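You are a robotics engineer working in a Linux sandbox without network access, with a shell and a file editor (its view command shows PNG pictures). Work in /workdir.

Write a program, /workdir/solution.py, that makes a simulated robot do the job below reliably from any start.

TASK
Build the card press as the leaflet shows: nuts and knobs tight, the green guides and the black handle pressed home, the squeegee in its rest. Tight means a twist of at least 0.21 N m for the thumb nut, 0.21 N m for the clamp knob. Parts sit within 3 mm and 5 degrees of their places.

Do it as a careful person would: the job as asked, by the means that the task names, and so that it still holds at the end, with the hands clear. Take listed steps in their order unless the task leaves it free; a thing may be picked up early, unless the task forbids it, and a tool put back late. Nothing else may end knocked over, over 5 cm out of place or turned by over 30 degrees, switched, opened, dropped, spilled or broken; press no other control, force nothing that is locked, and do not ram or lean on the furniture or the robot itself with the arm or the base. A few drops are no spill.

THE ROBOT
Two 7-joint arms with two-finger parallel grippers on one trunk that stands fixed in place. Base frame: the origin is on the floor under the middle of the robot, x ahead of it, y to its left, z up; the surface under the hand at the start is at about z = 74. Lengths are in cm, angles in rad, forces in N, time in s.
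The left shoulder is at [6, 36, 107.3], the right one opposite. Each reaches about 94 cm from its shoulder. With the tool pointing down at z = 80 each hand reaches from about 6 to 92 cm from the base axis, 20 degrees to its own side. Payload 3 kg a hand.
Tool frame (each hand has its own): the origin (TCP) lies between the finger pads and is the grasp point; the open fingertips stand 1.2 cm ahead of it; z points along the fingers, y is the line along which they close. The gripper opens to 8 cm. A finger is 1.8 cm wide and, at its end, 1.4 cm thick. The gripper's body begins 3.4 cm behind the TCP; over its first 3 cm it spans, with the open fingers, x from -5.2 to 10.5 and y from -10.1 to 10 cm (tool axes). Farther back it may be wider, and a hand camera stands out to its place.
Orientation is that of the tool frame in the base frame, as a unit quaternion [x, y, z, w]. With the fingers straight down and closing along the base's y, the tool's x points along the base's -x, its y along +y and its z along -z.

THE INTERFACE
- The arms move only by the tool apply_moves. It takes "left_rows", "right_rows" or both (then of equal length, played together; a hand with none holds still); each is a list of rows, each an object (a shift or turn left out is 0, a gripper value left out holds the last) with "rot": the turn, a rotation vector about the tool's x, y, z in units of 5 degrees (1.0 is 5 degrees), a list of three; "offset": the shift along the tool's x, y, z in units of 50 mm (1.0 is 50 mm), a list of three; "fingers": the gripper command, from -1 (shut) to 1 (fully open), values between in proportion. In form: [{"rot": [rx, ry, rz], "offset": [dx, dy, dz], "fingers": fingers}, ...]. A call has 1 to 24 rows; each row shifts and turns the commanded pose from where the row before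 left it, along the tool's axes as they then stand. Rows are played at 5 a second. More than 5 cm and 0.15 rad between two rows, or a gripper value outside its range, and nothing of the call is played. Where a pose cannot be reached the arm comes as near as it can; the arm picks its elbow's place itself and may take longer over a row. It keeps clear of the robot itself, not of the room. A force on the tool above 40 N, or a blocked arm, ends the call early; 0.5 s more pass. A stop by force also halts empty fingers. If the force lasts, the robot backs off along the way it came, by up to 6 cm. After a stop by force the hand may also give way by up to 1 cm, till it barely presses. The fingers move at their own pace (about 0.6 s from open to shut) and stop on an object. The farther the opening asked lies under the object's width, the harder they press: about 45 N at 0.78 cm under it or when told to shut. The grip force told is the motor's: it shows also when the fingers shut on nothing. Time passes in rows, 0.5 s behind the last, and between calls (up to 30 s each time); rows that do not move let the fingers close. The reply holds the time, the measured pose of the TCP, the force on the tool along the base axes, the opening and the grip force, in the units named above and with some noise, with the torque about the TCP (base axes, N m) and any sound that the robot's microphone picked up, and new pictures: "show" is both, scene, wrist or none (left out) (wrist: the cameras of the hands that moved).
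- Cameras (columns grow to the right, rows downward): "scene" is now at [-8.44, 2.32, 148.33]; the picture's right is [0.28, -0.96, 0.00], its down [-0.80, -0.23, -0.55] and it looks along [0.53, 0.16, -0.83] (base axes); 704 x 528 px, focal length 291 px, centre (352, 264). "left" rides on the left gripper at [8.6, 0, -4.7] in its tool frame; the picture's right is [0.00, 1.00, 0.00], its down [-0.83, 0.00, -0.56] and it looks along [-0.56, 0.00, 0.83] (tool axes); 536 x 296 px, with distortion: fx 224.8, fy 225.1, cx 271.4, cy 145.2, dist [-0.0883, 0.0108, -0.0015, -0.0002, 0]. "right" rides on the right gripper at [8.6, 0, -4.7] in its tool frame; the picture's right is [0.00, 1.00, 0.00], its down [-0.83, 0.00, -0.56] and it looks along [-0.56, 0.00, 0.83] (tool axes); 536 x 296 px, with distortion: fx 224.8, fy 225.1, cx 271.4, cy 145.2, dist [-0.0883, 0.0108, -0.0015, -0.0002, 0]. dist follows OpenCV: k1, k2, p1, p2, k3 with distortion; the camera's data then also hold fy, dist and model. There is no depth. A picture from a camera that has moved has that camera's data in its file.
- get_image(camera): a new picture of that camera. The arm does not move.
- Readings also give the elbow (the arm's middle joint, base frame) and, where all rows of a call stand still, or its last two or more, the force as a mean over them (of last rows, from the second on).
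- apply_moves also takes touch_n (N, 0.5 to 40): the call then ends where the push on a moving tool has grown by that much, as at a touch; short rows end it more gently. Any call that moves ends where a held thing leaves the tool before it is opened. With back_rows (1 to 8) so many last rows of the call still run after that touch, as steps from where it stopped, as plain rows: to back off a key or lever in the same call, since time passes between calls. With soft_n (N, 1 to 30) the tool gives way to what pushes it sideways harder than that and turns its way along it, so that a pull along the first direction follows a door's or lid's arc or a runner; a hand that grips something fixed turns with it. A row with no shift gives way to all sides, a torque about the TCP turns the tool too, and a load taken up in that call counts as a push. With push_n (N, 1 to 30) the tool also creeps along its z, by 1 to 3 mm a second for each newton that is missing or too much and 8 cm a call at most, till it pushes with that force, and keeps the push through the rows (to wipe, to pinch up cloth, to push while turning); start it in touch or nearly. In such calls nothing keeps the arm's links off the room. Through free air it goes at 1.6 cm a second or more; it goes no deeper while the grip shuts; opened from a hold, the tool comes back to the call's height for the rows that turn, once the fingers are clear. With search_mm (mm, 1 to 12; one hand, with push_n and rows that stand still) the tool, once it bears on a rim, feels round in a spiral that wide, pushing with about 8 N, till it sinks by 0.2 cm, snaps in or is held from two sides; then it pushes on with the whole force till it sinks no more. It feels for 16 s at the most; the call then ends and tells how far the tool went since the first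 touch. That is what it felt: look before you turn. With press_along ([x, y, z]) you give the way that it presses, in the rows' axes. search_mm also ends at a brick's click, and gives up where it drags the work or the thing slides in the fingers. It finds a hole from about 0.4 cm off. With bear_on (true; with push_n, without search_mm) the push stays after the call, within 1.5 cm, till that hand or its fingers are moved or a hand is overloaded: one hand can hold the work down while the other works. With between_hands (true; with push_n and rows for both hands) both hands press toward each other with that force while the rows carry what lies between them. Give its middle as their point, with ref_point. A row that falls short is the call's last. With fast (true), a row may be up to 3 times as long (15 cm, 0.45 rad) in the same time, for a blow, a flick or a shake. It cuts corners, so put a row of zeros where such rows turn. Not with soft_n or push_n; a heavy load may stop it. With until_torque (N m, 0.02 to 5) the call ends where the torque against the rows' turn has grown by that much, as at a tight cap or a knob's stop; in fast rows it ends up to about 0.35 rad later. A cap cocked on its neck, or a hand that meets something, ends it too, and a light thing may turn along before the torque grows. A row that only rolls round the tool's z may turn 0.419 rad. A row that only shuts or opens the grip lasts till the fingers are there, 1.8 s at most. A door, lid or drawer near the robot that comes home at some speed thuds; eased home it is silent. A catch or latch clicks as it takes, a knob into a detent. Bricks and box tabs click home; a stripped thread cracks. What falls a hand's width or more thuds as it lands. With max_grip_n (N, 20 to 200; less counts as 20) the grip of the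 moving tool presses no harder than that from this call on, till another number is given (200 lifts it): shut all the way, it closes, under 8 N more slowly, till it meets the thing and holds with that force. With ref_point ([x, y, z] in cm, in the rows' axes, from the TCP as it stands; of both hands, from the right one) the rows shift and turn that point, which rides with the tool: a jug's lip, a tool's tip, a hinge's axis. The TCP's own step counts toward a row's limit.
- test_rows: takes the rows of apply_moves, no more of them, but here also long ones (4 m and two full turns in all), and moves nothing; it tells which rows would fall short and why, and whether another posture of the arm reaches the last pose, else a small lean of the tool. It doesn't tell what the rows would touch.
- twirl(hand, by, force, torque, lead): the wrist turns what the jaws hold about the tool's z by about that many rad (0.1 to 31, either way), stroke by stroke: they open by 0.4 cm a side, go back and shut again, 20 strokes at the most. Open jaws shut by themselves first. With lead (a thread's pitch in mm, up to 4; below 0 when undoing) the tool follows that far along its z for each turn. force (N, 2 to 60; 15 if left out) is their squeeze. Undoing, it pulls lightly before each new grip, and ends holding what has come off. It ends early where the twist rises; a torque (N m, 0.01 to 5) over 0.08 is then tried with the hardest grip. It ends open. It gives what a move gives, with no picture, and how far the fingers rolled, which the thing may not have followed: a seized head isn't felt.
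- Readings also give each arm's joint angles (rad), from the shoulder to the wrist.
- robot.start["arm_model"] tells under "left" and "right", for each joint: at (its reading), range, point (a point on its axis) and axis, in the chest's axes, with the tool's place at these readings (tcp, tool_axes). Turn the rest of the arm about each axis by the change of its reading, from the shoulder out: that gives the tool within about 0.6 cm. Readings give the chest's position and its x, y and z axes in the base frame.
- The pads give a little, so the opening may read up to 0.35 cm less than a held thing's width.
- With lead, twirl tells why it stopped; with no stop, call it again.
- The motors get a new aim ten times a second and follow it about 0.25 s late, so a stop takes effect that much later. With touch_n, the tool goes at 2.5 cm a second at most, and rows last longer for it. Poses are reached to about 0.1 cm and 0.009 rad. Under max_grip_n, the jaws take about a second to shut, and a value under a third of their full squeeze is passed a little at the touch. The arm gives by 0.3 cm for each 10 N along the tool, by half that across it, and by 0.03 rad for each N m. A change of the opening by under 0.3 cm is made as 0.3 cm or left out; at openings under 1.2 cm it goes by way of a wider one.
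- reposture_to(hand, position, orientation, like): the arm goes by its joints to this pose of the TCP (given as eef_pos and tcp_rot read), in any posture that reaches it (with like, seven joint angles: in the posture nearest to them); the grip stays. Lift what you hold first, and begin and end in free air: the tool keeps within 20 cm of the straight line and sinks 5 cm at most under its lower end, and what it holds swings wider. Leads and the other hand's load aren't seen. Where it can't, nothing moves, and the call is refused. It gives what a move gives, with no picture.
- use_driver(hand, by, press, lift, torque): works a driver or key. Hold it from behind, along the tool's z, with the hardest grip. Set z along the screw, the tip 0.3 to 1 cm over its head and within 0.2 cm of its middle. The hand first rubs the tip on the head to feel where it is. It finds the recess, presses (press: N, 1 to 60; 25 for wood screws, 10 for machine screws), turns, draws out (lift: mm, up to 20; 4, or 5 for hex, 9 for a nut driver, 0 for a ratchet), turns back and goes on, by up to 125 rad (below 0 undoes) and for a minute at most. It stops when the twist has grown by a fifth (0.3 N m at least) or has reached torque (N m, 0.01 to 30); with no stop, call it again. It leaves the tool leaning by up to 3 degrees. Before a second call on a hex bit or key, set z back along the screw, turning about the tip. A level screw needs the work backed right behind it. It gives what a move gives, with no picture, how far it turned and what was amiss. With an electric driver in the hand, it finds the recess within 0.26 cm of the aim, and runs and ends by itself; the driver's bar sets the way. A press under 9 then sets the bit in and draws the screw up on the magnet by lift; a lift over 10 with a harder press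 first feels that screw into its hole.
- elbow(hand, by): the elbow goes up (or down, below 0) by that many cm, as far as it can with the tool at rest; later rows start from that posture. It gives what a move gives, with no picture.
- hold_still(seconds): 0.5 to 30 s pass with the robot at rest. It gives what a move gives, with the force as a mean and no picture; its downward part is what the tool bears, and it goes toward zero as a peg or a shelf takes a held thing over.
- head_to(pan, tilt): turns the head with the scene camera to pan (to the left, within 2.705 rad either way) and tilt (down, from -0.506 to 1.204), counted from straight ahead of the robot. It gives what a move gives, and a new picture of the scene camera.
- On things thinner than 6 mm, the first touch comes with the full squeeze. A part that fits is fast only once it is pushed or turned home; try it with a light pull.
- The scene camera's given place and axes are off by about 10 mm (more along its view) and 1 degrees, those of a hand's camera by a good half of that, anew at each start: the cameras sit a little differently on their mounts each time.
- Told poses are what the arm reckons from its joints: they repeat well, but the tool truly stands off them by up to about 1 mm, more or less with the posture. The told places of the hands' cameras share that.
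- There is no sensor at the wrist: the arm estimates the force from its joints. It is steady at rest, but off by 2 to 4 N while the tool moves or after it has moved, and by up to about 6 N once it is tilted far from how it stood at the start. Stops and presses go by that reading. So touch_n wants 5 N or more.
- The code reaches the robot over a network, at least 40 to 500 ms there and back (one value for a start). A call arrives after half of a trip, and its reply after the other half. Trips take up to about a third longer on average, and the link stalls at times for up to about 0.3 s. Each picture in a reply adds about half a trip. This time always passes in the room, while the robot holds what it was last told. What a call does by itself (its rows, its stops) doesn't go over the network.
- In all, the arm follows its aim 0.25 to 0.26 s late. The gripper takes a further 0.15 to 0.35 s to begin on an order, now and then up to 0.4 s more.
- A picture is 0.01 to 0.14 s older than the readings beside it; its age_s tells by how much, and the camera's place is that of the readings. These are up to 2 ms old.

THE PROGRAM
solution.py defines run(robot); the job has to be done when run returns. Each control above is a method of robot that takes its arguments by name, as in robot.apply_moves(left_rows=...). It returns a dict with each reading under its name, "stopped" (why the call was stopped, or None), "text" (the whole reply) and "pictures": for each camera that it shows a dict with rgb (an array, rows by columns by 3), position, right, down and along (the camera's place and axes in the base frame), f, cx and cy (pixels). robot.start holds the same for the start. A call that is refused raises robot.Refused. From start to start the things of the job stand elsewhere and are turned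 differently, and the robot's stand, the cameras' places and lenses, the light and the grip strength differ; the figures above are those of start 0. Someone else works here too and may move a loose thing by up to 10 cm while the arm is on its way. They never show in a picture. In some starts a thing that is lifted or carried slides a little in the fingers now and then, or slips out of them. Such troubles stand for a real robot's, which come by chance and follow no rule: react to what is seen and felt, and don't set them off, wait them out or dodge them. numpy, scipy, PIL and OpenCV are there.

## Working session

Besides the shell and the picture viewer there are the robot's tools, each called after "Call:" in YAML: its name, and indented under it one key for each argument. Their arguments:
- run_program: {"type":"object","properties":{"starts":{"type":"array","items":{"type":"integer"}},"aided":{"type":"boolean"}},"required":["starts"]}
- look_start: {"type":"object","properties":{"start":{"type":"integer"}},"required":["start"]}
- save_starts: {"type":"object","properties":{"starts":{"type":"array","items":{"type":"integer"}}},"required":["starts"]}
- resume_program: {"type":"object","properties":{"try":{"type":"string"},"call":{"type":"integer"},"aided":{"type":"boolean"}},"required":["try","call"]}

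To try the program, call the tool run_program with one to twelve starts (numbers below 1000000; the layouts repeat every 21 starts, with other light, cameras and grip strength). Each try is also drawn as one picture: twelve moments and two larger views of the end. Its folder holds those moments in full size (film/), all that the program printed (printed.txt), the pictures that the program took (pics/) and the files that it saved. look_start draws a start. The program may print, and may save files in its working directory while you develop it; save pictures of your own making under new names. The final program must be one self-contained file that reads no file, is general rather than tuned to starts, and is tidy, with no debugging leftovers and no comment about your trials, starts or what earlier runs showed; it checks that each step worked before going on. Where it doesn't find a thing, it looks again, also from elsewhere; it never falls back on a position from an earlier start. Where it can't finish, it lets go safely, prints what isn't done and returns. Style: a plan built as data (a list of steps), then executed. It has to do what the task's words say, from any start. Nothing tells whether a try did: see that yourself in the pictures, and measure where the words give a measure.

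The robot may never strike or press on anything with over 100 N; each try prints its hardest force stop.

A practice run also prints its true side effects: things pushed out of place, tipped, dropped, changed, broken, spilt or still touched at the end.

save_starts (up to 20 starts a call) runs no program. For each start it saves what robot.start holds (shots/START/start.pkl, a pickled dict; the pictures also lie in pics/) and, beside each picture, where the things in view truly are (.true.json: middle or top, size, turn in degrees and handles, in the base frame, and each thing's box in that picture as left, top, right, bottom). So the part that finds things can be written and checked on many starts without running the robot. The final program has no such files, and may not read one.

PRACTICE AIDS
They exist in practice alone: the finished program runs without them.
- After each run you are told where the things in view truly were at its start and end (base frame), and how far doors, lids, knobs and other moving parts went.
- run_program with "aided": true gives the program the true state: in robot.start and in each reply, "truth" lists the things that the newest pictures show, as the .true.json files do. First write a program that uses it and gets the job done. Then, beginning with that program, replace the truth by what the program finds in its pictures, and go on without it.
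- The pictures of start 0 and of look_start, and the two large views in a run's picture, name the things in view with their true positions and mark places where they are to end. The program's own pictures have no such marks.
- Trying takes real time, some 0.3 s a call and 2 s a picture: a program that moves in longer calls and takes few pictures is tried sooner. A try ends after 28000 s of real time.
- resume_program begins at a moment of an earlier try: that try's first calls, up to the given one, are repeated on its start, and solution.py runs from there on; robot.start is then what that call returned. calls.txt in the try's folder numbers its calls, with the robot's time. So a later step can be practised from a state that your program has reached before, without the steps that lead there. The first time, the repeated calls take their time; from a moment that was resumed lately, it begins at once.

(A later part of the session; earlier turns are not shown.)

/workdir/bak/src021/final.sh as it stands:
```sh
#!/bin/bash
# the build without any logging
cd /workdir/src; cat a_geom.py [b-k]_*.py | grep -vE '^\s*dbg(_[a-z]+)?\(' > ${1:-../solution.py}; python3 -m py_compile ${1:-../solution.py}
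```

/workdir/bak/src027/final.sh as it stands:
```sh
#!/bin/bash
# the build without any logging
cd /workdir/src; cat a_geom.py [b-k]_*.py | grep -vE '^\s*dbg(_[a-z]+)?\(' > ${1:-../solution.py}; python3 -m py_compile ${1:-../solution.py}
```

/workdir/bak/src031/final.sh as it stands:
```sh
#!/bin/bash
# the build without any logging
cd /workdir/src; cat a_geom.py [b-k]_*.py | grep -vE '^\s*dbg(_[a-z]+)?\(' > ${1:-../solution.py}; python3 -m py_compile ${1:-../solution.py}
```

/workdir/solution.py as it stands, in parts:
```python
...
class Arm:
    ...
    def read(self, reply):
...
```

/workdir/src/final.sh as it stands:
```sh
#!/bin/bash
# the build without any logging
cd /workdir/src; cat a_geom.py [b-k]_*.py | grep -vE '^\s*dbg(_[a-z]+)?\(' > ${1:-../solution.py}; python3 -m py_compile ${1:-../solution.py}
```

```bash
cd /workdir/src && grep -n "slid\|RESULT\|bar off\|Setback\|SETBACK" ../runs/032_start346/log.txt | cut -c1-220; grep "follow" ../runs/032_start346/log.txt | cut -c1-120; cat sb.sh lg.sh
```

```text
17:[120 298 185] slid [ 0.36 -0.06 -0.   -0.   -0.   -0.31] 0.54
43:[137 336 231] RESULT beam [0.17 0.07 0.   0.04]
85:[160 387 274] RESULT cover [ 0.1  -0.12  0.    0.53]
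123:[181 433 317] RESULT cover [ 0.11 -0.1   0.    0.05]
175:[210 722 754] RESULT nut [ 0.08 -0.1   0.    0.  ]
192:[217 742 767] slid [-0.13  0.18 -0.16 -0.06  0.01  0.06] 0.65
224:[238 952 1076] RESULT nut [ 0.14 -0.2   0.    0.  ]
298:[282 1050 1150] RESULT guide [ 0.02 -0.01  0.58  0.  ]
376:[331 1175 1234] RESULT guide [ 0.01 -0.01  0.49  0.  ]
454:[381 1289 1312] RESULT guide [ 0.03 -0.04  0.34  0.  ]
524:[424 1385 1380] RESULT guide [ 0.02 -0.04  0.28  0.  ]
562:[446 1434 1419] RESULT screen [0.14 0.06 0.   0.39]
574:[451 1450 1427] SETBACK the bar is not where it was
651:[510 1594 1556] RESULT bar [0.13 0.1  0.   0.03]
700:[538 1812 1850] bar off -0.16 [51.2, 22.9, 79.3] [51.4, 22.9, 79.1] [42.4, 23.1, 78.7] [56.0, 12.5, 80.5] 51.0
717:[552 1837 1876] bar off -0.15 [51.2, 23.0, 79.3] [51.4, 22.9, 79.1] [42.4, 23.2, 78.7] [56.0, 12.6, 80.5] 51.0
734:[566 1863 1900] bar off -0.13 [51.2, 23.0, 79.3] [51.4, 22.9, 79.1] [42.4, 23.2, 78.7] [56.0, 12.6, 80.5] 50.0
752:[580 1888 1925] RESULT knob [ 0.33 -0.01  0.    0.  ]
798:[606 2096 2191] bar off -0.21 [51.2, 23.1, 79.3] [51.4, 23.0, 79.1] [42.4, 23.2, 78.7] [55.9, 33.7, 80.5] 66.0
815:[620 2121 2215] bar off -0.15 [51.2, 23.1, 79.3] [51.3, 23.1, 79.1] [42.4, 23.3, 78.7] [55.9, 33.7, 80.5] 65.0
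832:[634 2147 2241] bar off 0.05 [51.2, 23.3, 79.3] [51.4, 23.2, 79.1] [42.4, 23.3, 78.7] [55.9, 33.7, 80.5] 65.0
841:[639 2159 2248] RESULT knob [ 0.07 -0.07  0.    0.  ]
887:[666 2221 2296] RESULT handle [ 0.1  -0.04  0.    0.  ]
928:[691 2286 2344] RESULT squeegee [0.06 0.03 1.14 0.05]
[120 298 185] follow [ 0.   -0.01  0.01 -0.   -0.    0.02] 0.13
[143 352 241] follow [ 0.   -0.01  0.01 -0.    0.   -0.06] 0.48
[166 402 284] follow [-0.    0.   -0.01 -0.    0.   -0.  ] 0.76
[188 453 330] follow [-0.01  0.    0.   -0.   -0.   -0.  ] 0.62
[217 742 767] follow [ 0.   -0.   -0.   -0.03 -0.16 -0.  ] 0.07
[244 969 1087] follow [ 0.    0.    0.   -0.04 -0.   -0.  ] 0.78
[263 1014 1117] follow [-0.02  0.   -0.   -0.11 -0.    0.  ] 0.79
[291 1079 1165] follow [ 0.   -0.01 -0.01  0.31  0.   -0.  ] 0.41
[309 1121 1193] follow [-0.03  0.05  0.01 -0.32  0.09  0.  ] 0.61
[340 1201 1249] follow [ 0.01  0.   -0.01  0.02  0.   -0.  ] 0.32
[361 1250 1279] follow [-0.    0.02  0.01 -0.23 -0.   -0.  ] 0.56
[387 1304 1322] follow [-0.04 -0.01 -0.01 -0.18  0.   -0.  ] 0.71
[405 1348 1350] follow [ 0.04  0.01  0.01 -0.39  0.22 -0.  ] 0.59
[431 1405 1392] follow [ 0.03  0.03 -0.01 -0.    0.   -0.07] 0.52
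[494 1559 1529] follow [-0.01  0.01  0.01  0.   -0.    0.02] 0.8
[519 1623 1576] follow [-0.04 -0.07  0.04 -0.    0.    0.54] 0.78
[587 1907 1938] follow [-0.01  0.01 -0.01 -0.    0.    0.07] 0.75
[645 2177 2259] follow [ 0.    0.02  0.01 -0.   -0.   -0.  ] 0.75
[675 2252 2312] follow [ 0.11 -0.08  0.1   0.71  1.02  0.27] 0.47
#!/bin/bash
# sb.sh NNN: setbacks with call numbers
for d in /workdir/runs/$1_start*; do n=$(grep -c SETBACK $d/log.txt); [ $n -gt 0 ] && { echo "== ${d##*/}"; grep -h "SETBACK\|=== STEP\|INJECT" $d/log.txt | awk '/STEP/{s=$0;next}{if(s!="")print s; s=""; print}' | sed -e 's/^\[\([0-9]*\) [^]]*\] */\1 /' -e 's/SETBACK the //' -e 's/=== STEP/#/' -e 's/[a-z]* hand did not get there: stopped.*left the tool.*/DROP/' | cut -c1-70 | uniq -f1 -c | sed -e 's/^ *1 //' -e 's/^ *\([0-9]*\) \([0-9]\)/\1x \2/' | tr '\n' '|' | sed -e 's/|\([0-9]* #\)/\n\1/g'; echo; }; done
#!/bin/bash
# lg.sh RUN from_call to_call [all]: compact log
awk -v a=$2 -v b=$3 '{n=substr($1,2)+0} n>=a && n<=b' /workdir/runs/$1/log.txt | { if [ -z "$4" ]; then grep -v "^\S* \S* \S*     [lr] \(elbow\|[0-9]\)[^sh]*\(width[^sh]*\)\?$" | grep -v " elbow "; else cat; fi; } | sed -e 's/^\[\([0-9]*\) [^]]*\] */\1 /' -e 's/ T \[[^]]*\]//' -e 's/stopped in row \([0-9]*\) ([a-z]* hand)/stop\1/' -e 's/; the commanded pose.*//' -e 's/the force on the tool changed by as much as was asked/touch/' -e 's/stops so far.*//' -e 's/  */ /g' | cut -c1-${W:-200}
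```

View /workdir/runs/032_start346/film.png

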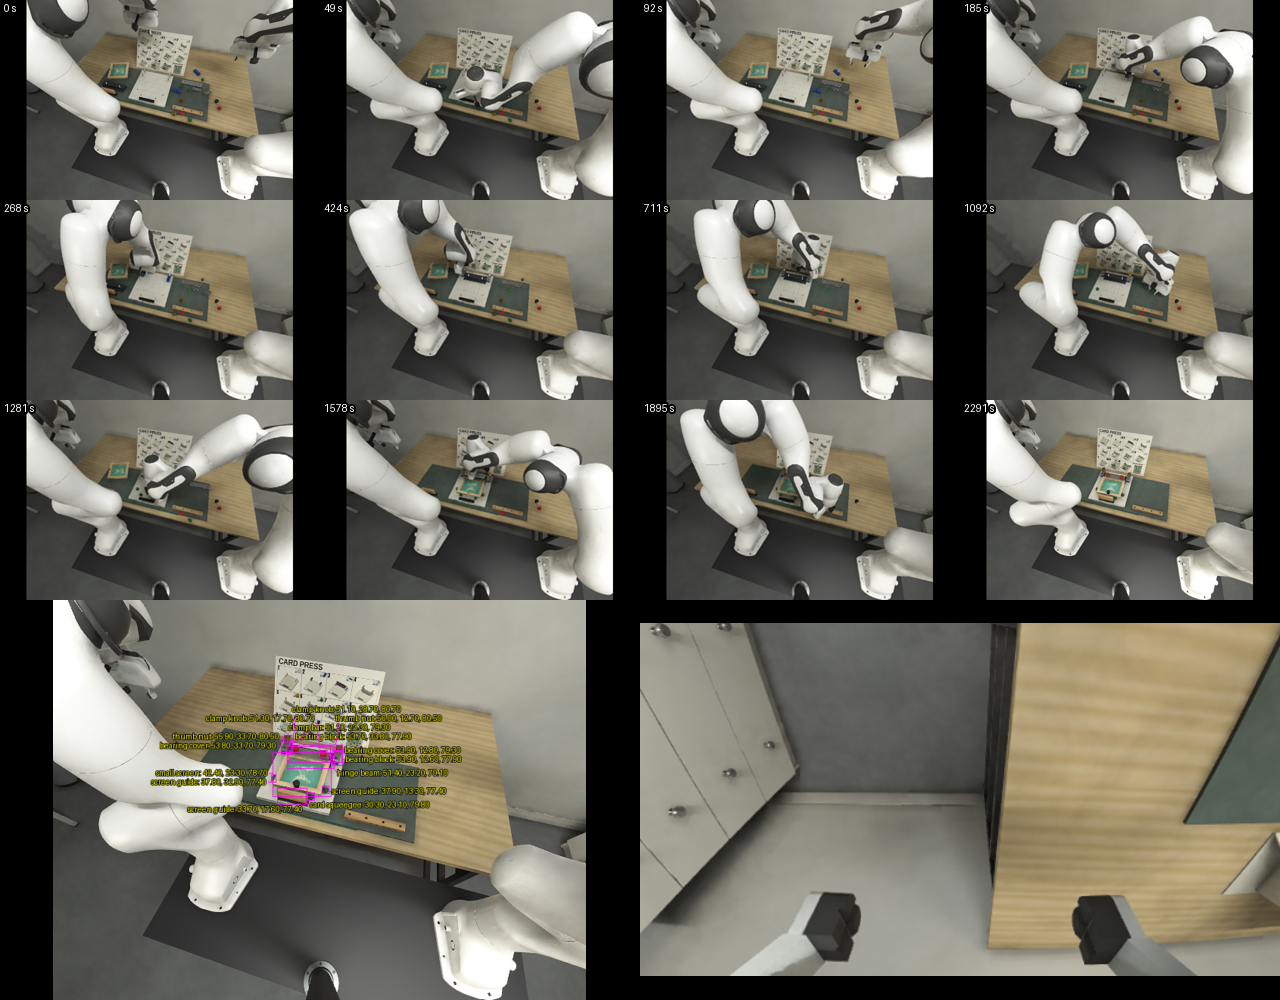

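```bash
cd /workdir/src && ./sb.sh 031; grep -n "above\|blocked\|45\.[0-9] N\| 4[0-9] N" ../runs/031_start342/log.txt | cut -c1-400 | head; cat ../runs/031_start342/printed.txt
```

```text
== 031_start317
568 # 15 handle|583 handle has shifted in the fingers|
== 031_start342
86 # 1 block|98 block is not in the fingers
181 # 3 cover|192 cover is not in the fingers|
== 031_start346
113 # 2 beam|10x 120 beam does not lie as it seemed to|
== 031_start349
275 # 8 guide|285 fingers met something on the way to the guide|
== 031_start352
85 # 1 block|99 DROP
185 # 3 cover|192 cover is not where it was
316 # 6 nut|331 DROP
631 # 12 bar|644 DROP|
567:[387 1181 1632]     l 21 {'touch_n': 29}  [37.96 27.77 80.31] e [0.02 0.01 1.8 ] [ 0.1  0.1 -0.2] F [1. 0. 2.] T [ 0.08  0.09 -0.01] w 1.0 0 J16/5/-1 heard: snap stops so far: 1, the hardest at 45 N stopped in row 12 (left hand): the force on the tool passed its limit at 45 N (the readings are from after the stop); the commanded pose is now the measured one
569:[388 1182 1634]     l 3   [37.94 27.78 83.29] e [-0.02  0.02 -0.02] [-0.1 -0.   0. ] F [-1. -0.  2.] T [ 0.06 -0.24 -0.21] w 0.0 0 J16/-3/-1 stops so far: 1, the hardest at 45 N
570:[389 1185 1636]     l 9 {'width': 8}  [38.88 27.14 82.81] e [ 0.06  0.02 -0.01] [ 0.1 -0.   0.1] F [-1.  1. -2.] T [-0.39 -0.13 -0.05] w 8.0 0 J17/0/-2 stops so far: 1, the hardest at 45 N
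571:[390 1186 1637]     l 1  v151 [38.89 27.13 82.82] e [ 0.07  0.01 -0.01] [0.1 0.  0.2] F [-1.  1. -2.] T [-0.4  -0.12 -0.06] w 8.0 0 J17/-0/-2 stops so far: 1, the hardest at 45 N
572:[391 1191 1640]     l 15 {'width': 8}  [38.23 27.8  82.9 ] e [ 0.07 -0.01 -0.03] [ 0.1  0.1 -0. ] F [-1. -0. -0.] T [ 0.   -0.2   0.12] w 8.0 0 J-65/-9/85 stops so far: 1, the hardest at 45 N
573:[392 1192 1641]     l 1  v152 [38.19 27.79 82.89] e [ 0.03 -0.02 -0.04] [-0.1  0.2 -0.2] F [-1. -0. -0.] T [ 0.   -0.2   0.12] w 8.0 0 J-65/-9/85 stops so far: 1, the hardest at 45 N
585:[393 1197 1645]     l 13   [ 39.95  74.06 103.93] e [-0.05  0.07 -0.07] [-0.3 -0.1 -0.3] F [ 0. -1. -0.] T [0.1  0.   0.04] w 8.0 0 J-42/-4/-6 stops so far: 1, the hardest at 45 N
586:[394 1202 1647]     r 17 {'width': 8}  [26.09  2.24 80.55] e [-0.06 -0.04  0.12] [ 0.   0.1 -0.3] F [-0.  2. -1.] T [-0.21  0.    0.  ] w 8.0 0 J52/15/9 stops so far: 1, the hardest at 45 N
587:[395 1203 1648]     r 1  v153 [26.12  2.25 80.57] e [-0.03 -0.03  0.14] [ 0.  -0.  -0.1] F [-0.  2. -1.] T [-0.25 -0.01 -0.01] w 8.0 0 J52/15/9 stops so far: 1, the hardest at 45 N
588:[396 1208 1652]     r 24 {'width': 8}  [25.27  2.01 80.63] e [-0.05  0.03  0.12] [-0.   0.1  0. ] F [-1.  2. -2.] T [-0.1   0.03 -0.19] w 8.0 0 J7/23/48 stops so far: 1, the hardest at 45 N
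Setback: the block is not in the fingers
Setback: the cover is not in the fingers
The card press is built.
```

```bash
cd /workdir/src && cat e_arm.py k_run.py
```

```text
# ---------------------------------------------------------------- room for the hands

class HeightMap:
    """How high things stand over each spot of the table."""

    CELL, LOW, CELLS = 0.15, np.array([5.0, -90.0]), (800, 1400)

    def __init__(self, solids, under=None):
        self.tops = np.zeros(self.CELLS, np.float32) if under is None else under.tops.copy()
        self.widened = {0: self.tops}
        for solid in solids:
            low, high = self.cells(solid.corners.min(0)), self.cells(solid.corners.max(0)) + 1
            window = np.s_[low[0]:high[0], low[1]:high[1]]
            spots = np.moveaxis(np.mgrid[window], 0, -1) * self.CELL + self.LOW
            rise = np.where(abs(solid.normals[:, 2]) < 1e-6, 1e-6, solid.normals[:, 2])
            levels = (solid.offsets - spots @ solid.normals[:, :2].T) / rise
            top, bottom = levels[..., rise > 0].min(-1), levels[..., rise < 0].max(-1)
            self.tops[window] = np.maximum(self.tops[window], np.where(top >= bottom, top, 0))

    def cells(self, points):
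        cells = np.rint((points[..., :2] - self.LOW) / self.CELL).astype(np.int32)
        return np.clip(cells, 0, np.array(self.CELLS, np.int32) - 1)

    def height(self, points, within=0):
        """The highest top within that distance of each point."""
        if within not in self.widened:
            size = 2 * round(within / self.CELL) + 1
            form = cv2.MORPH_ELLIPSE if within < 2 else cv2.MORPH_RECT
            self.widened[within] = cv2.dilate(self.tops, cv2.getStructuringElement(form, (size, size)))
        cells = self.cells(points)
        return self.widened[within][cells[..., 0], cells[..., 1]]

    def headroom(self, poses, points, within):
        """For each pose, the least height of its points over everything within that distance."""
        placed = np.asarray(points, np.float32) @ np.swapaxes(poses[:, :3, :3], 1, 2).astype(np.float32)
        placed += poses[:, None, :3, 3]
        return (placed[..., 2] - self.height(placed, within)).min(1)


# ---------------------------------------------------------------- the arms

def way_up(tools):
    """The direction nearest to straight up that keeps a part between the open fingers."""
    return unit(Z - tools[..., :3, 1] * tools[..., 2:3, 1])


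def glide(start, end, twist=None):
    """Poses along the straight way; with a twist, the tool rolls by that much as its axis swings."""
    shares = np.linspace(0, 1, 25)[:, None]
    if twist is None:
        rots = start[:3, :3] @ turn(shares * difference(start, end)[3:])
    else:
        lean = turn_vector(swing(start[:3, 2], end[:3, 2]))
        rots = turn(shares * lean) @ start[:3, :3] @ turn(shares * twist * Z)
    spots = start[:3, 3] + shares * (end[:3, 3] - start[:3, 3])
    return np.array([pose(spot, rot) for spot, rot in zip(spots, rots)])


def paced(way, speed):
    """One pose a row along the way, setting off and arriving gently. speed is in cm a second."""
    steps = np.array([difference(a, b) for a, b in zip(way, way[1:])])
    rows = np.r_[0, np.cumsum(np.maximum(length(steps[:, :3]) * 5 / speed, length(steps[:, 3:]) / 8) + 1e-6)]
    for count in itertools.count(1):
        strides = np.minimum(1, np.minimum(np.arange(count) + 1, count - np.arange(count)) * 8 / speed)
        if strides.sum() >= rows[-1]:
            break
    marks = np.interp(np.cumsum(strides) * rows[-1] / strides.sum(), rows, np.arange(len(way)))
    legs = np.minimum(marks.astype(int), len(steps) - 1)
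    return [nudged(way[leg], steps[leg] * (mark - leg)) for leg, mark in zip(legs, marks)]


@dataclass
class Postures:
    """For each of some tool poses: the strain of the best posture (infinite out of reach), its
    wrist and elbow, and the bearing of the wrist about the tool's axis."""
    strain: np.ndarray
    wrist: np.ndarray
    elbow: np.ndarray
    bearing: np.ndarray


class Arm:
    """One arm: what it was told, what it reads, what it holds, and its camera."""

    UPPER, FORE, TOOL, CRANK = 32.66, 39.28, 20.7, 8.8
    UPPER_KINK, FORE_KINK = np.radians([14.63, 12.13])

    def __init__(self, robot, hand):
        self.robot, self.hand = robot, hand
        self.side = 1 if hand == "left" else -1
        model = robot.start["arm_model"][hand]
        self.shoulder = np.add(model["point"][0], robot.start["chest position"])
        self.limits = np.degrees(model["range"])
        self.rest_joints = list(model["at"])
        self.correction, self.white = np.eye(4), np.full(3, 180.0)
        self.mounts, self.shunned = [], []
        self.load = self.grip = self.source = None
        self.snaps = 0
        self.read(robot.start)
        self.aim = self.pose

    def read(self, reply):
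        def reading(name):
            return np.array(reply[f"{self.hand}_{name}"], float)
        self.pose = pose(reading("eef_pos"), Rotation.from_quat(reading("tcp_rot")).as_matrix())
        dbg_read(self, reading, reply)
        self.joints, self.elbow = np.degrees(reading("joint angles")), reading("elbow")
        self.width, self.stopped = float(reading("grip_width")), reply["stopped"] or ""
        self.snaps += bool(re.search("heard:.*snap", reply["text"]))
        picture = reply.get("pictures", {}).get(self.hand)
        if picture:
            self.mounts.append(inverse(self.pose) @ camera_pose(picture))
            mean = np.mean(self.mounts, 0)
            self.mount = pose(mean[:3, 3], Rotation.from_matrix(mean[:3, :3]).as_matrix())
            self.pose = camera_pose(picture) @ inverse(self.mount)
            fingers = [solid.moved(self.pose) for solid in finger_solids(self.width, 0.15)]
            self.view = View(picture, self.correction, fingers, self.white)
            dbg_view(self, picture, reply)

    def call(self, control, **arguments):
        """Run a control that steers the tool by itself, and go on from where it ends."""
        reply = getattr(self.robot, control)(hand=self.hand, **arguments)
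        self.read(reply)
        dbg_keys(reply)
        dbg_call(self, control, arguments)
        self.aim = self.pose

    def play(self, poses, width=None, **options):
        """Move through these poses, one a row. Tells whether the tool got to the last of them."""
        for first in range(0, len(poses), 24):
            rows = []
            for target in poses[first:first + 24]:
                step = difference(self.aim, target) / 5
                rows.append({"offset": step[:3].round(6).tolist(), "rot": step[3:].round(6).tolist()})
                self.aim = target
            if width is not None:
                rows[0]["fingers"] = float(np.clip(width / 4 - 1, -1, 1))
            self.read(self.robot.apply_moves(**{f"{self.hand}_rows": rows}, **options))
            dbg_call(self, len(rows), dict(options, width=width))
            miss = difference(self.aim, self.pose)
            astray = length(miss[:3]) > 0.5 or length(miss[3:]) > 2
            if self.stopped or astray or "push_n" in options:
                self.aim = self.pose
            if self.stopped or astray:
                return False
        return True

    def move(self, target, speed=10, **options):
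        return self.play(paced(glide(self.aim, target), speed), **options)

    def open_to(self, width, **options):
        self.play([self.aim], width, **options)

    def ease(self, shift):
        """Take some weight off what is held and slide it a little. The arm gives, so it aims further
        till the tool has come that far."""
        aim, start = self.aim, self.pose[:3, 3]
        for more in (0, 0.07, 0.14, 0.21):
            self.play([shifted(aim, shift + more * unit(shift) + 0.2 * Z)])
            if (self.pose[:3, 3] - start - shift) @ unit(shift) > -0.04:
                break

    def let_go(self):
        self.load.pose, self.load = self.pose @ self.grip, None
        self.open_to(self.width + 1)

    def rise(self, height):
        self.move(shifted(self.aim, height * (Z if self.load else way_up(self.aim))), 6)

    def look(self):
        """A picture taken at rest in free air, where the readings also tell how the aim has drifted."""
        self.play([self.aim], show="wrist")
        self.aim = nudged(self.aim, difference(self.aim, self.pose) * np.repeat([0.5, 0.15], 3))
        return self.view

    def postures(self, tools):
        """Solve the arm for each tool pose, trying every bearing of the wrist about the tool's axis."""
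        tools = np.asarray(tools, np.float32)
        low, high = self.limits[6]
        last_joint = np.linspace(low + 10, high - 10, 45, dtype=np.float32)
        bearing = np.radians(180 + self.side * last_joint)
        x, y, z, spot = (tools[:, None, :3, k] for k in range(4))
        crank = np.cos(bearing)[:, None] * x + np.sin(bearing)[:, None] * y
        wrist = spot - self.TOOL * z - self.CRANK * crank
        span = length(wrist - self.shoulder)
        out = (wrist - self.shoulder) / span[..., None]
        aside = unit(np.cross(Z, out))
        up = np.cross(out, aside)

        def corner(a, b, opposite):
            return np.arccos(np.clip((a * a + b * b - opposite ** 2) / (2 * a * b), -1, 1))

        def dot(a, b):
            return np.einsum("...k,...k", a, b)
        fold = np.degrees(np.pi - corner(self.UPPER, self.FORE, span) + self.UPPER_KINK + self.FORE_KINK)
        droop, lift = corner(self.FORE, span, self.UPPER) + self.FORE_KINK, corner(self.UPPER, span, self.FORE)
        hinge = np.cross(crank, z)
        wanted = dot(out, hinge) / np.tan(droop) / (np.hypot(dot(up, hinge), dot(aside, hinge)) + 1e-9)
        swivel = np.arctan2(dot(aside, hinge), dot(up, hinge)) - np.arccos(np.clip(wanted, -1, 1))
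        to_elbow = np.cos(swivel)[..., None] * up + np.sin(swivel)[..., None] * aside
        forearm = np.cos(droop)[..., None] * out - np.sin(droop)[..., None] * to_elbow
        bend = np.degrees(np.arctan2(dot(forearm, crank), dot(forearm, z)))
        roll = np.degrees(np.arccos(np.clip(dot(np.cross(to_elbow, out), hinge), -1, 1)))
        swivel = abs(wrap(np.degrees(swivel)))
        strain = ((swivel / 30) ** 2 + (np.maximum(0, fold - 158) / 8) ** 2
                  + (np.maximum(0, span - 67) / 4) ** 2 + (np.maximum(0, roll - 70) / 40) ** 2
                  + (np.maximum(0, 25 - bend) / 20) ** 2
                  + (np.maximum(0, abs(last_joint - (low + high) / 2) - 125) / 30) ** 2)
        strain[(abs(wanted) > 1) | (swivel > 35) | (fold > self.limits[3, 1] - 1.5) | (span > 71.2)
               | (roll > 125) | (bend < 5) | (bend > 165)] = np.inf
        elbow = self.shoulder + self.UPPER * (np.cos(lift)[..., None] * out + np.sin(lift)[..., None] * to_elbow)
        best = strain.argmin(1)
        chosen = np.arange(len(tools)), best
        return Postures(strain[chosen], wrist[chosen], elbow[chosen], np.degrees(bearing[best]))

    def strain(self, tools, heights):
        """The strain of each tool pose: more near the other shoulder and near poses that have failed,
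        and infinite where the wrist or the forearm has no room."""
        found = self.postures(tools)
        found.strain += (np.maximum(0, 32 - length(found.wrist - self.shoulder * [1, -1, 1])) / 3) ** 2
        for failed in self.shunned:
            away = length((tools - failed)[:, :3, 3])
            found.strain += 3 * (away < 15) + 10 * (away + 2 * length((tools - failed)[:, :3, 0]) < 1)
        for share in (0, 0.3):
            spots = found.wrist + share * (found.elbow - found.wrist)
            for within, above in ((4.5, 9), (8, 5)):
                found.strain[spots[:, 2] < heights.height(spots, within) + above] = np.inf
        return found.strain

    def twist_to(self, target):
        """The roll on the way to the target that keeps the last joint within its range."""
        swung = swing(self.aim[:3, 2], target[:3, 2]) @ self.aim[:3, :3]
        twist = turn_vector(swung.T @ target[:3, :3])[2]
        expected = 180 + self.side * self.joints[6] - self.postures([target]).bearing[0]
        return expected + wrap(twist - expected)

    def route(self, target, heights, width):
        """A free way to the target: up, across with all the turning, and down."""
        twist = self.twist_to(target)
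        points = [PALM_POINTS, finger_points(self.width), finger_points(width)]
        if self.load:
            points.append(carry(self.grip, self.load.kind.skin))
        points, best = np.vstack(points), (np.inf, None)
        arch = np.sin(np.linspace(0, np.pi, 25))[:, None]
        for bow in ([0, 0, 0], [8, 0, 0], [-8, 0, 0], [16, 0, 0], [-16, 0, 0], [0, 0, 12]):
            way = glide(self.aim, target, twist)
            way[:, :3, 3] += arch * bow
            lack = 1.2 - heights.headroom(way, points, 1.5)
            rise = np.maximum(0, np.minimum(np.maximum.accumulate(lack), np.maximum.accumulate(lack[::-1])[::-1]))
            rise = ndimage.maximum_filter1d(rise, 9, mode="nearest")
            way[:, 2, 3] += ndimage.uniform_filter1d(rise, 7, mode="nearest")
            cost = rise.max() + length(np.array(bow)) / 4 + np.minimum(self.strain(way, heights), 60).sum() / 4
            if cost < best[0]:
                best = cost, [self.aim, *way, target]
            if cost < 6:
                break
        return best[1]

    def travel(self, target, heights, width=None):
        """Go to the target over everything on the table; a width is set on the way."""
        for attempt in range(2):
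            if abs(self.joints[[0, 2]]).max() > 125 and (attempt or not self.load):
                self.unwind()
            way = self.route(target, heights, self.width if width is None else width)
            if self.play(paced(way, 16 if self.load else 23), width):
                if self.postures([target]).elbow[0, 2] - self.elbow[2] > 2:
                    self.raise_elbow()
                return
            if self.stopped and "reach" not in self.stopped:
                break
            self.raise_elbow()
        self.shunned.append(target)
        raise Setback(f"the {self.hand} hand did not get there: {self.stopped or 'out of reach'}")

    def raise_elbow(self):
        with suppress(self.robot.Refused):
            self.call("elbow", by=20)

    def unwind(self):
        """The shoulder's joints can wind up against each other: go back to the usual posture, high up."""
        self.move(shifted(self.aim, (self.shoulder[2] - self.aim[2, 3]) * Z), 16)
        with suppress(self.robot.Refused):
            if self.aim[2, 3] > self.shoulder[2] - 8:
                self.call("reposture_to", position=(self.shoulder + 40 * X).tolist(), orientation=[0, 1, 0, 0],
                          like=self.rest_joints)

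    def settle(self, target):
        """Come exactly to a pose close by. The arm ignores very small steps, so it takes a run-up."""
        off = pose(target[:3, 3] + [0.25, 0.25, 0.4], turn([1.4, 1.4, 1.4]) @ target[:3, :3])
        return self.play(paced(glide(self.aim, off), 10) + [target])


# ---------------------------------------------------------------- the leaflet

PLAN = [*(Step("block", (10.5, 10.5 * side, 0.99), 4.4) for side in SIDES),
        Step("beam", (9.2, 0, 1.01), 1.9),
        *(Step("cover", (10.5, 10.5 * side, 2.41), 2.45) for side in SIDES),
        *(Step("nut", (12.6, 10.5 * side, 3.83), 1.57, "screw", pitch=1.25) for side in SIDES),
        *(Step("guide", hole + 0.21 * Z, 1.1, "press") for hole in GUIDE_HOLES),
        Step("screen", (-0.9, 0, 1.2), 1.8),
        Step("bar", (7.9, 0, 2.42), 2.4, on="beam", yaw=90),
        *(Step("knob", (7.9, 5.5 * side, 4.08), 1.52, "clamp", on="bar", pitch=1) for side in SIDES),
        Step("handle", (-7.9, 0, 4.02), 1.15, "press", on="screen"),
        Step("squeegee", (-13, 0, 3.68), 1.1)]
ATTEMPTS = 10


def persist(builder, action, recover):
    """Do something till it works, recovering after each setback. Tells whether it did."""
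    for attempt in range(ATTEMPTS):
        try:
            if attempt and recover:
                builder.recover()
            action()
            return True
        except (Setback, builder.robot.Refused) as setback:
            dbg('SETBACK', setback)
            print("Setback:", setback)
    return False


def run(robot):
    builder, steps = Builder(robot), list(PLAN)
    if persist(builder, lambda: builder.prepare(PLAN), recover=False):
        while steps and persist(builder, lambda: builder.build(steps[0]), recover=True):
            print("In place:", steps.pop(0).name)
        persist(builder, builder.free_hands, recover=False)
        for arm in builder.arms:
            persist(builder, lambda: builder.park(arm), recover=False)
    print("Not done: " + ", ".join(step.name for step in steps) if steps else "The card press is built.")
```

```bash
cd /workdir/src && ./final.sh; grep -c dbg ../solution.py; awk 'length>120' ../solution.py | wc -l; wc -l ../solution.py; python3 -m pyflakes ../solution.py 2>&1 | head; python3 -c "import ast;ast.parse(open('/workdir/solution.py').read())"; grep -n "truth\|open(" ../solution.py; sed -n '/def follow/,/def check_grip/p' ../solution.py; cp ../solution.py ../bak/solution_033.py; rm -rf ../bak/src033; cp -r . ../bak/src033; df -h /workdir | tail -1
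```

```text
0
0
2048 ../solution.py
python3.13: No module named pyflakes
    def follow(self, part, views, last):
        """Measure a part again with a last view from just over the grasp, and give the correction. The arm's
        own error changes with its posture, so the last view alone counts where it disagrees slightly."""
        kind, before, others = part.kind, part.pose, self.solids(part)
        self.measure(part, views + [last])
        part.pose = nearest_alike(kind, part.pose, before)
        change, score = difference(before, part.pose), rating(kind, part.pose, [last], others)
        if score < 0.25:
            spot = pose(part.pose[:3, 3])
            slid = fit(kind.shape, spot, [last], (10, 7, 5, 3, 2, 1.5), (2, 2, 0.01, 0.01, 0.01, 5), others,
                       inverse(spot) @ part.pose)
            better = rating(kind, slid, [last], others)
            if better > score + 0.18 and length((slid - spot)[:3, 3]) < 0.7:
                part.pose, score = slid, better
        if length(change[:3]) > 0.6 or length(change[3:]) > 8 or score < 0.18:
            raise Setback(f"the {kind.name} does not lie as it seemed to")
        return part.pose @ inverse(before)

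    def grasp(self, part, handling, fumbled=False):
        """Measure a loose part and shut the fingers on it. Gives the arm, and whether the grasp is exact.
        A part is dragged instead if no grasp has room, or if rough ones have not made it lie better."""
        kind, heights = part.kind, self.heights(part)
        cost, arm, tool, width = handling.first_grasp(part.pose, heights)
        if cost == np.inf:
            arm, tool = self.nearer_arm(part.pose[:3, 3]), pose(rot=DOWN)
        views = self.look_around(arm, part, heading(-tool[:3, 0]))
        self.measure(part, views)
        cost, arm, tool, width = handling.first_grasp(part.pose, heights)
        exact = cost < np.inf
        if not exact:
            cost, arm, tool, width = rough_grasp(self.arms, kind, part.pose, heights)
            if cost == np.inf or fumbled:
                self.drag(part, heights)
                raise Setback(f"the fingers could not get at the {kind.name}")
        self.go(arm, shifted(tool, 3.2 * way_up(tool)), opening(tool, width, heights))
        tool = self.follow(part, views, arm.look()) @ tool
        freely = arm.settle(shifted(tool, 2.5 * way_up(tool))) and arm.move(tool, 2.5, touch_n=8)
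        if not freely and length((arm.pose - tool)[:3, 3]) > 0.15:
            arm.shunned.append(tool)
            raise Setback(f"the fingers met something on the way to the {kind.name}")
        arm.grip = inverse(arm.pose) @ part.pose
        arm.open_to(0, max_grip_n=200)
        arm.load, arm.source, part.pose = part, part.pose, None
        return arm, exact

    def check_grip(self, arm):
/dev/vda        252G  7.8G   74G  10% /
```

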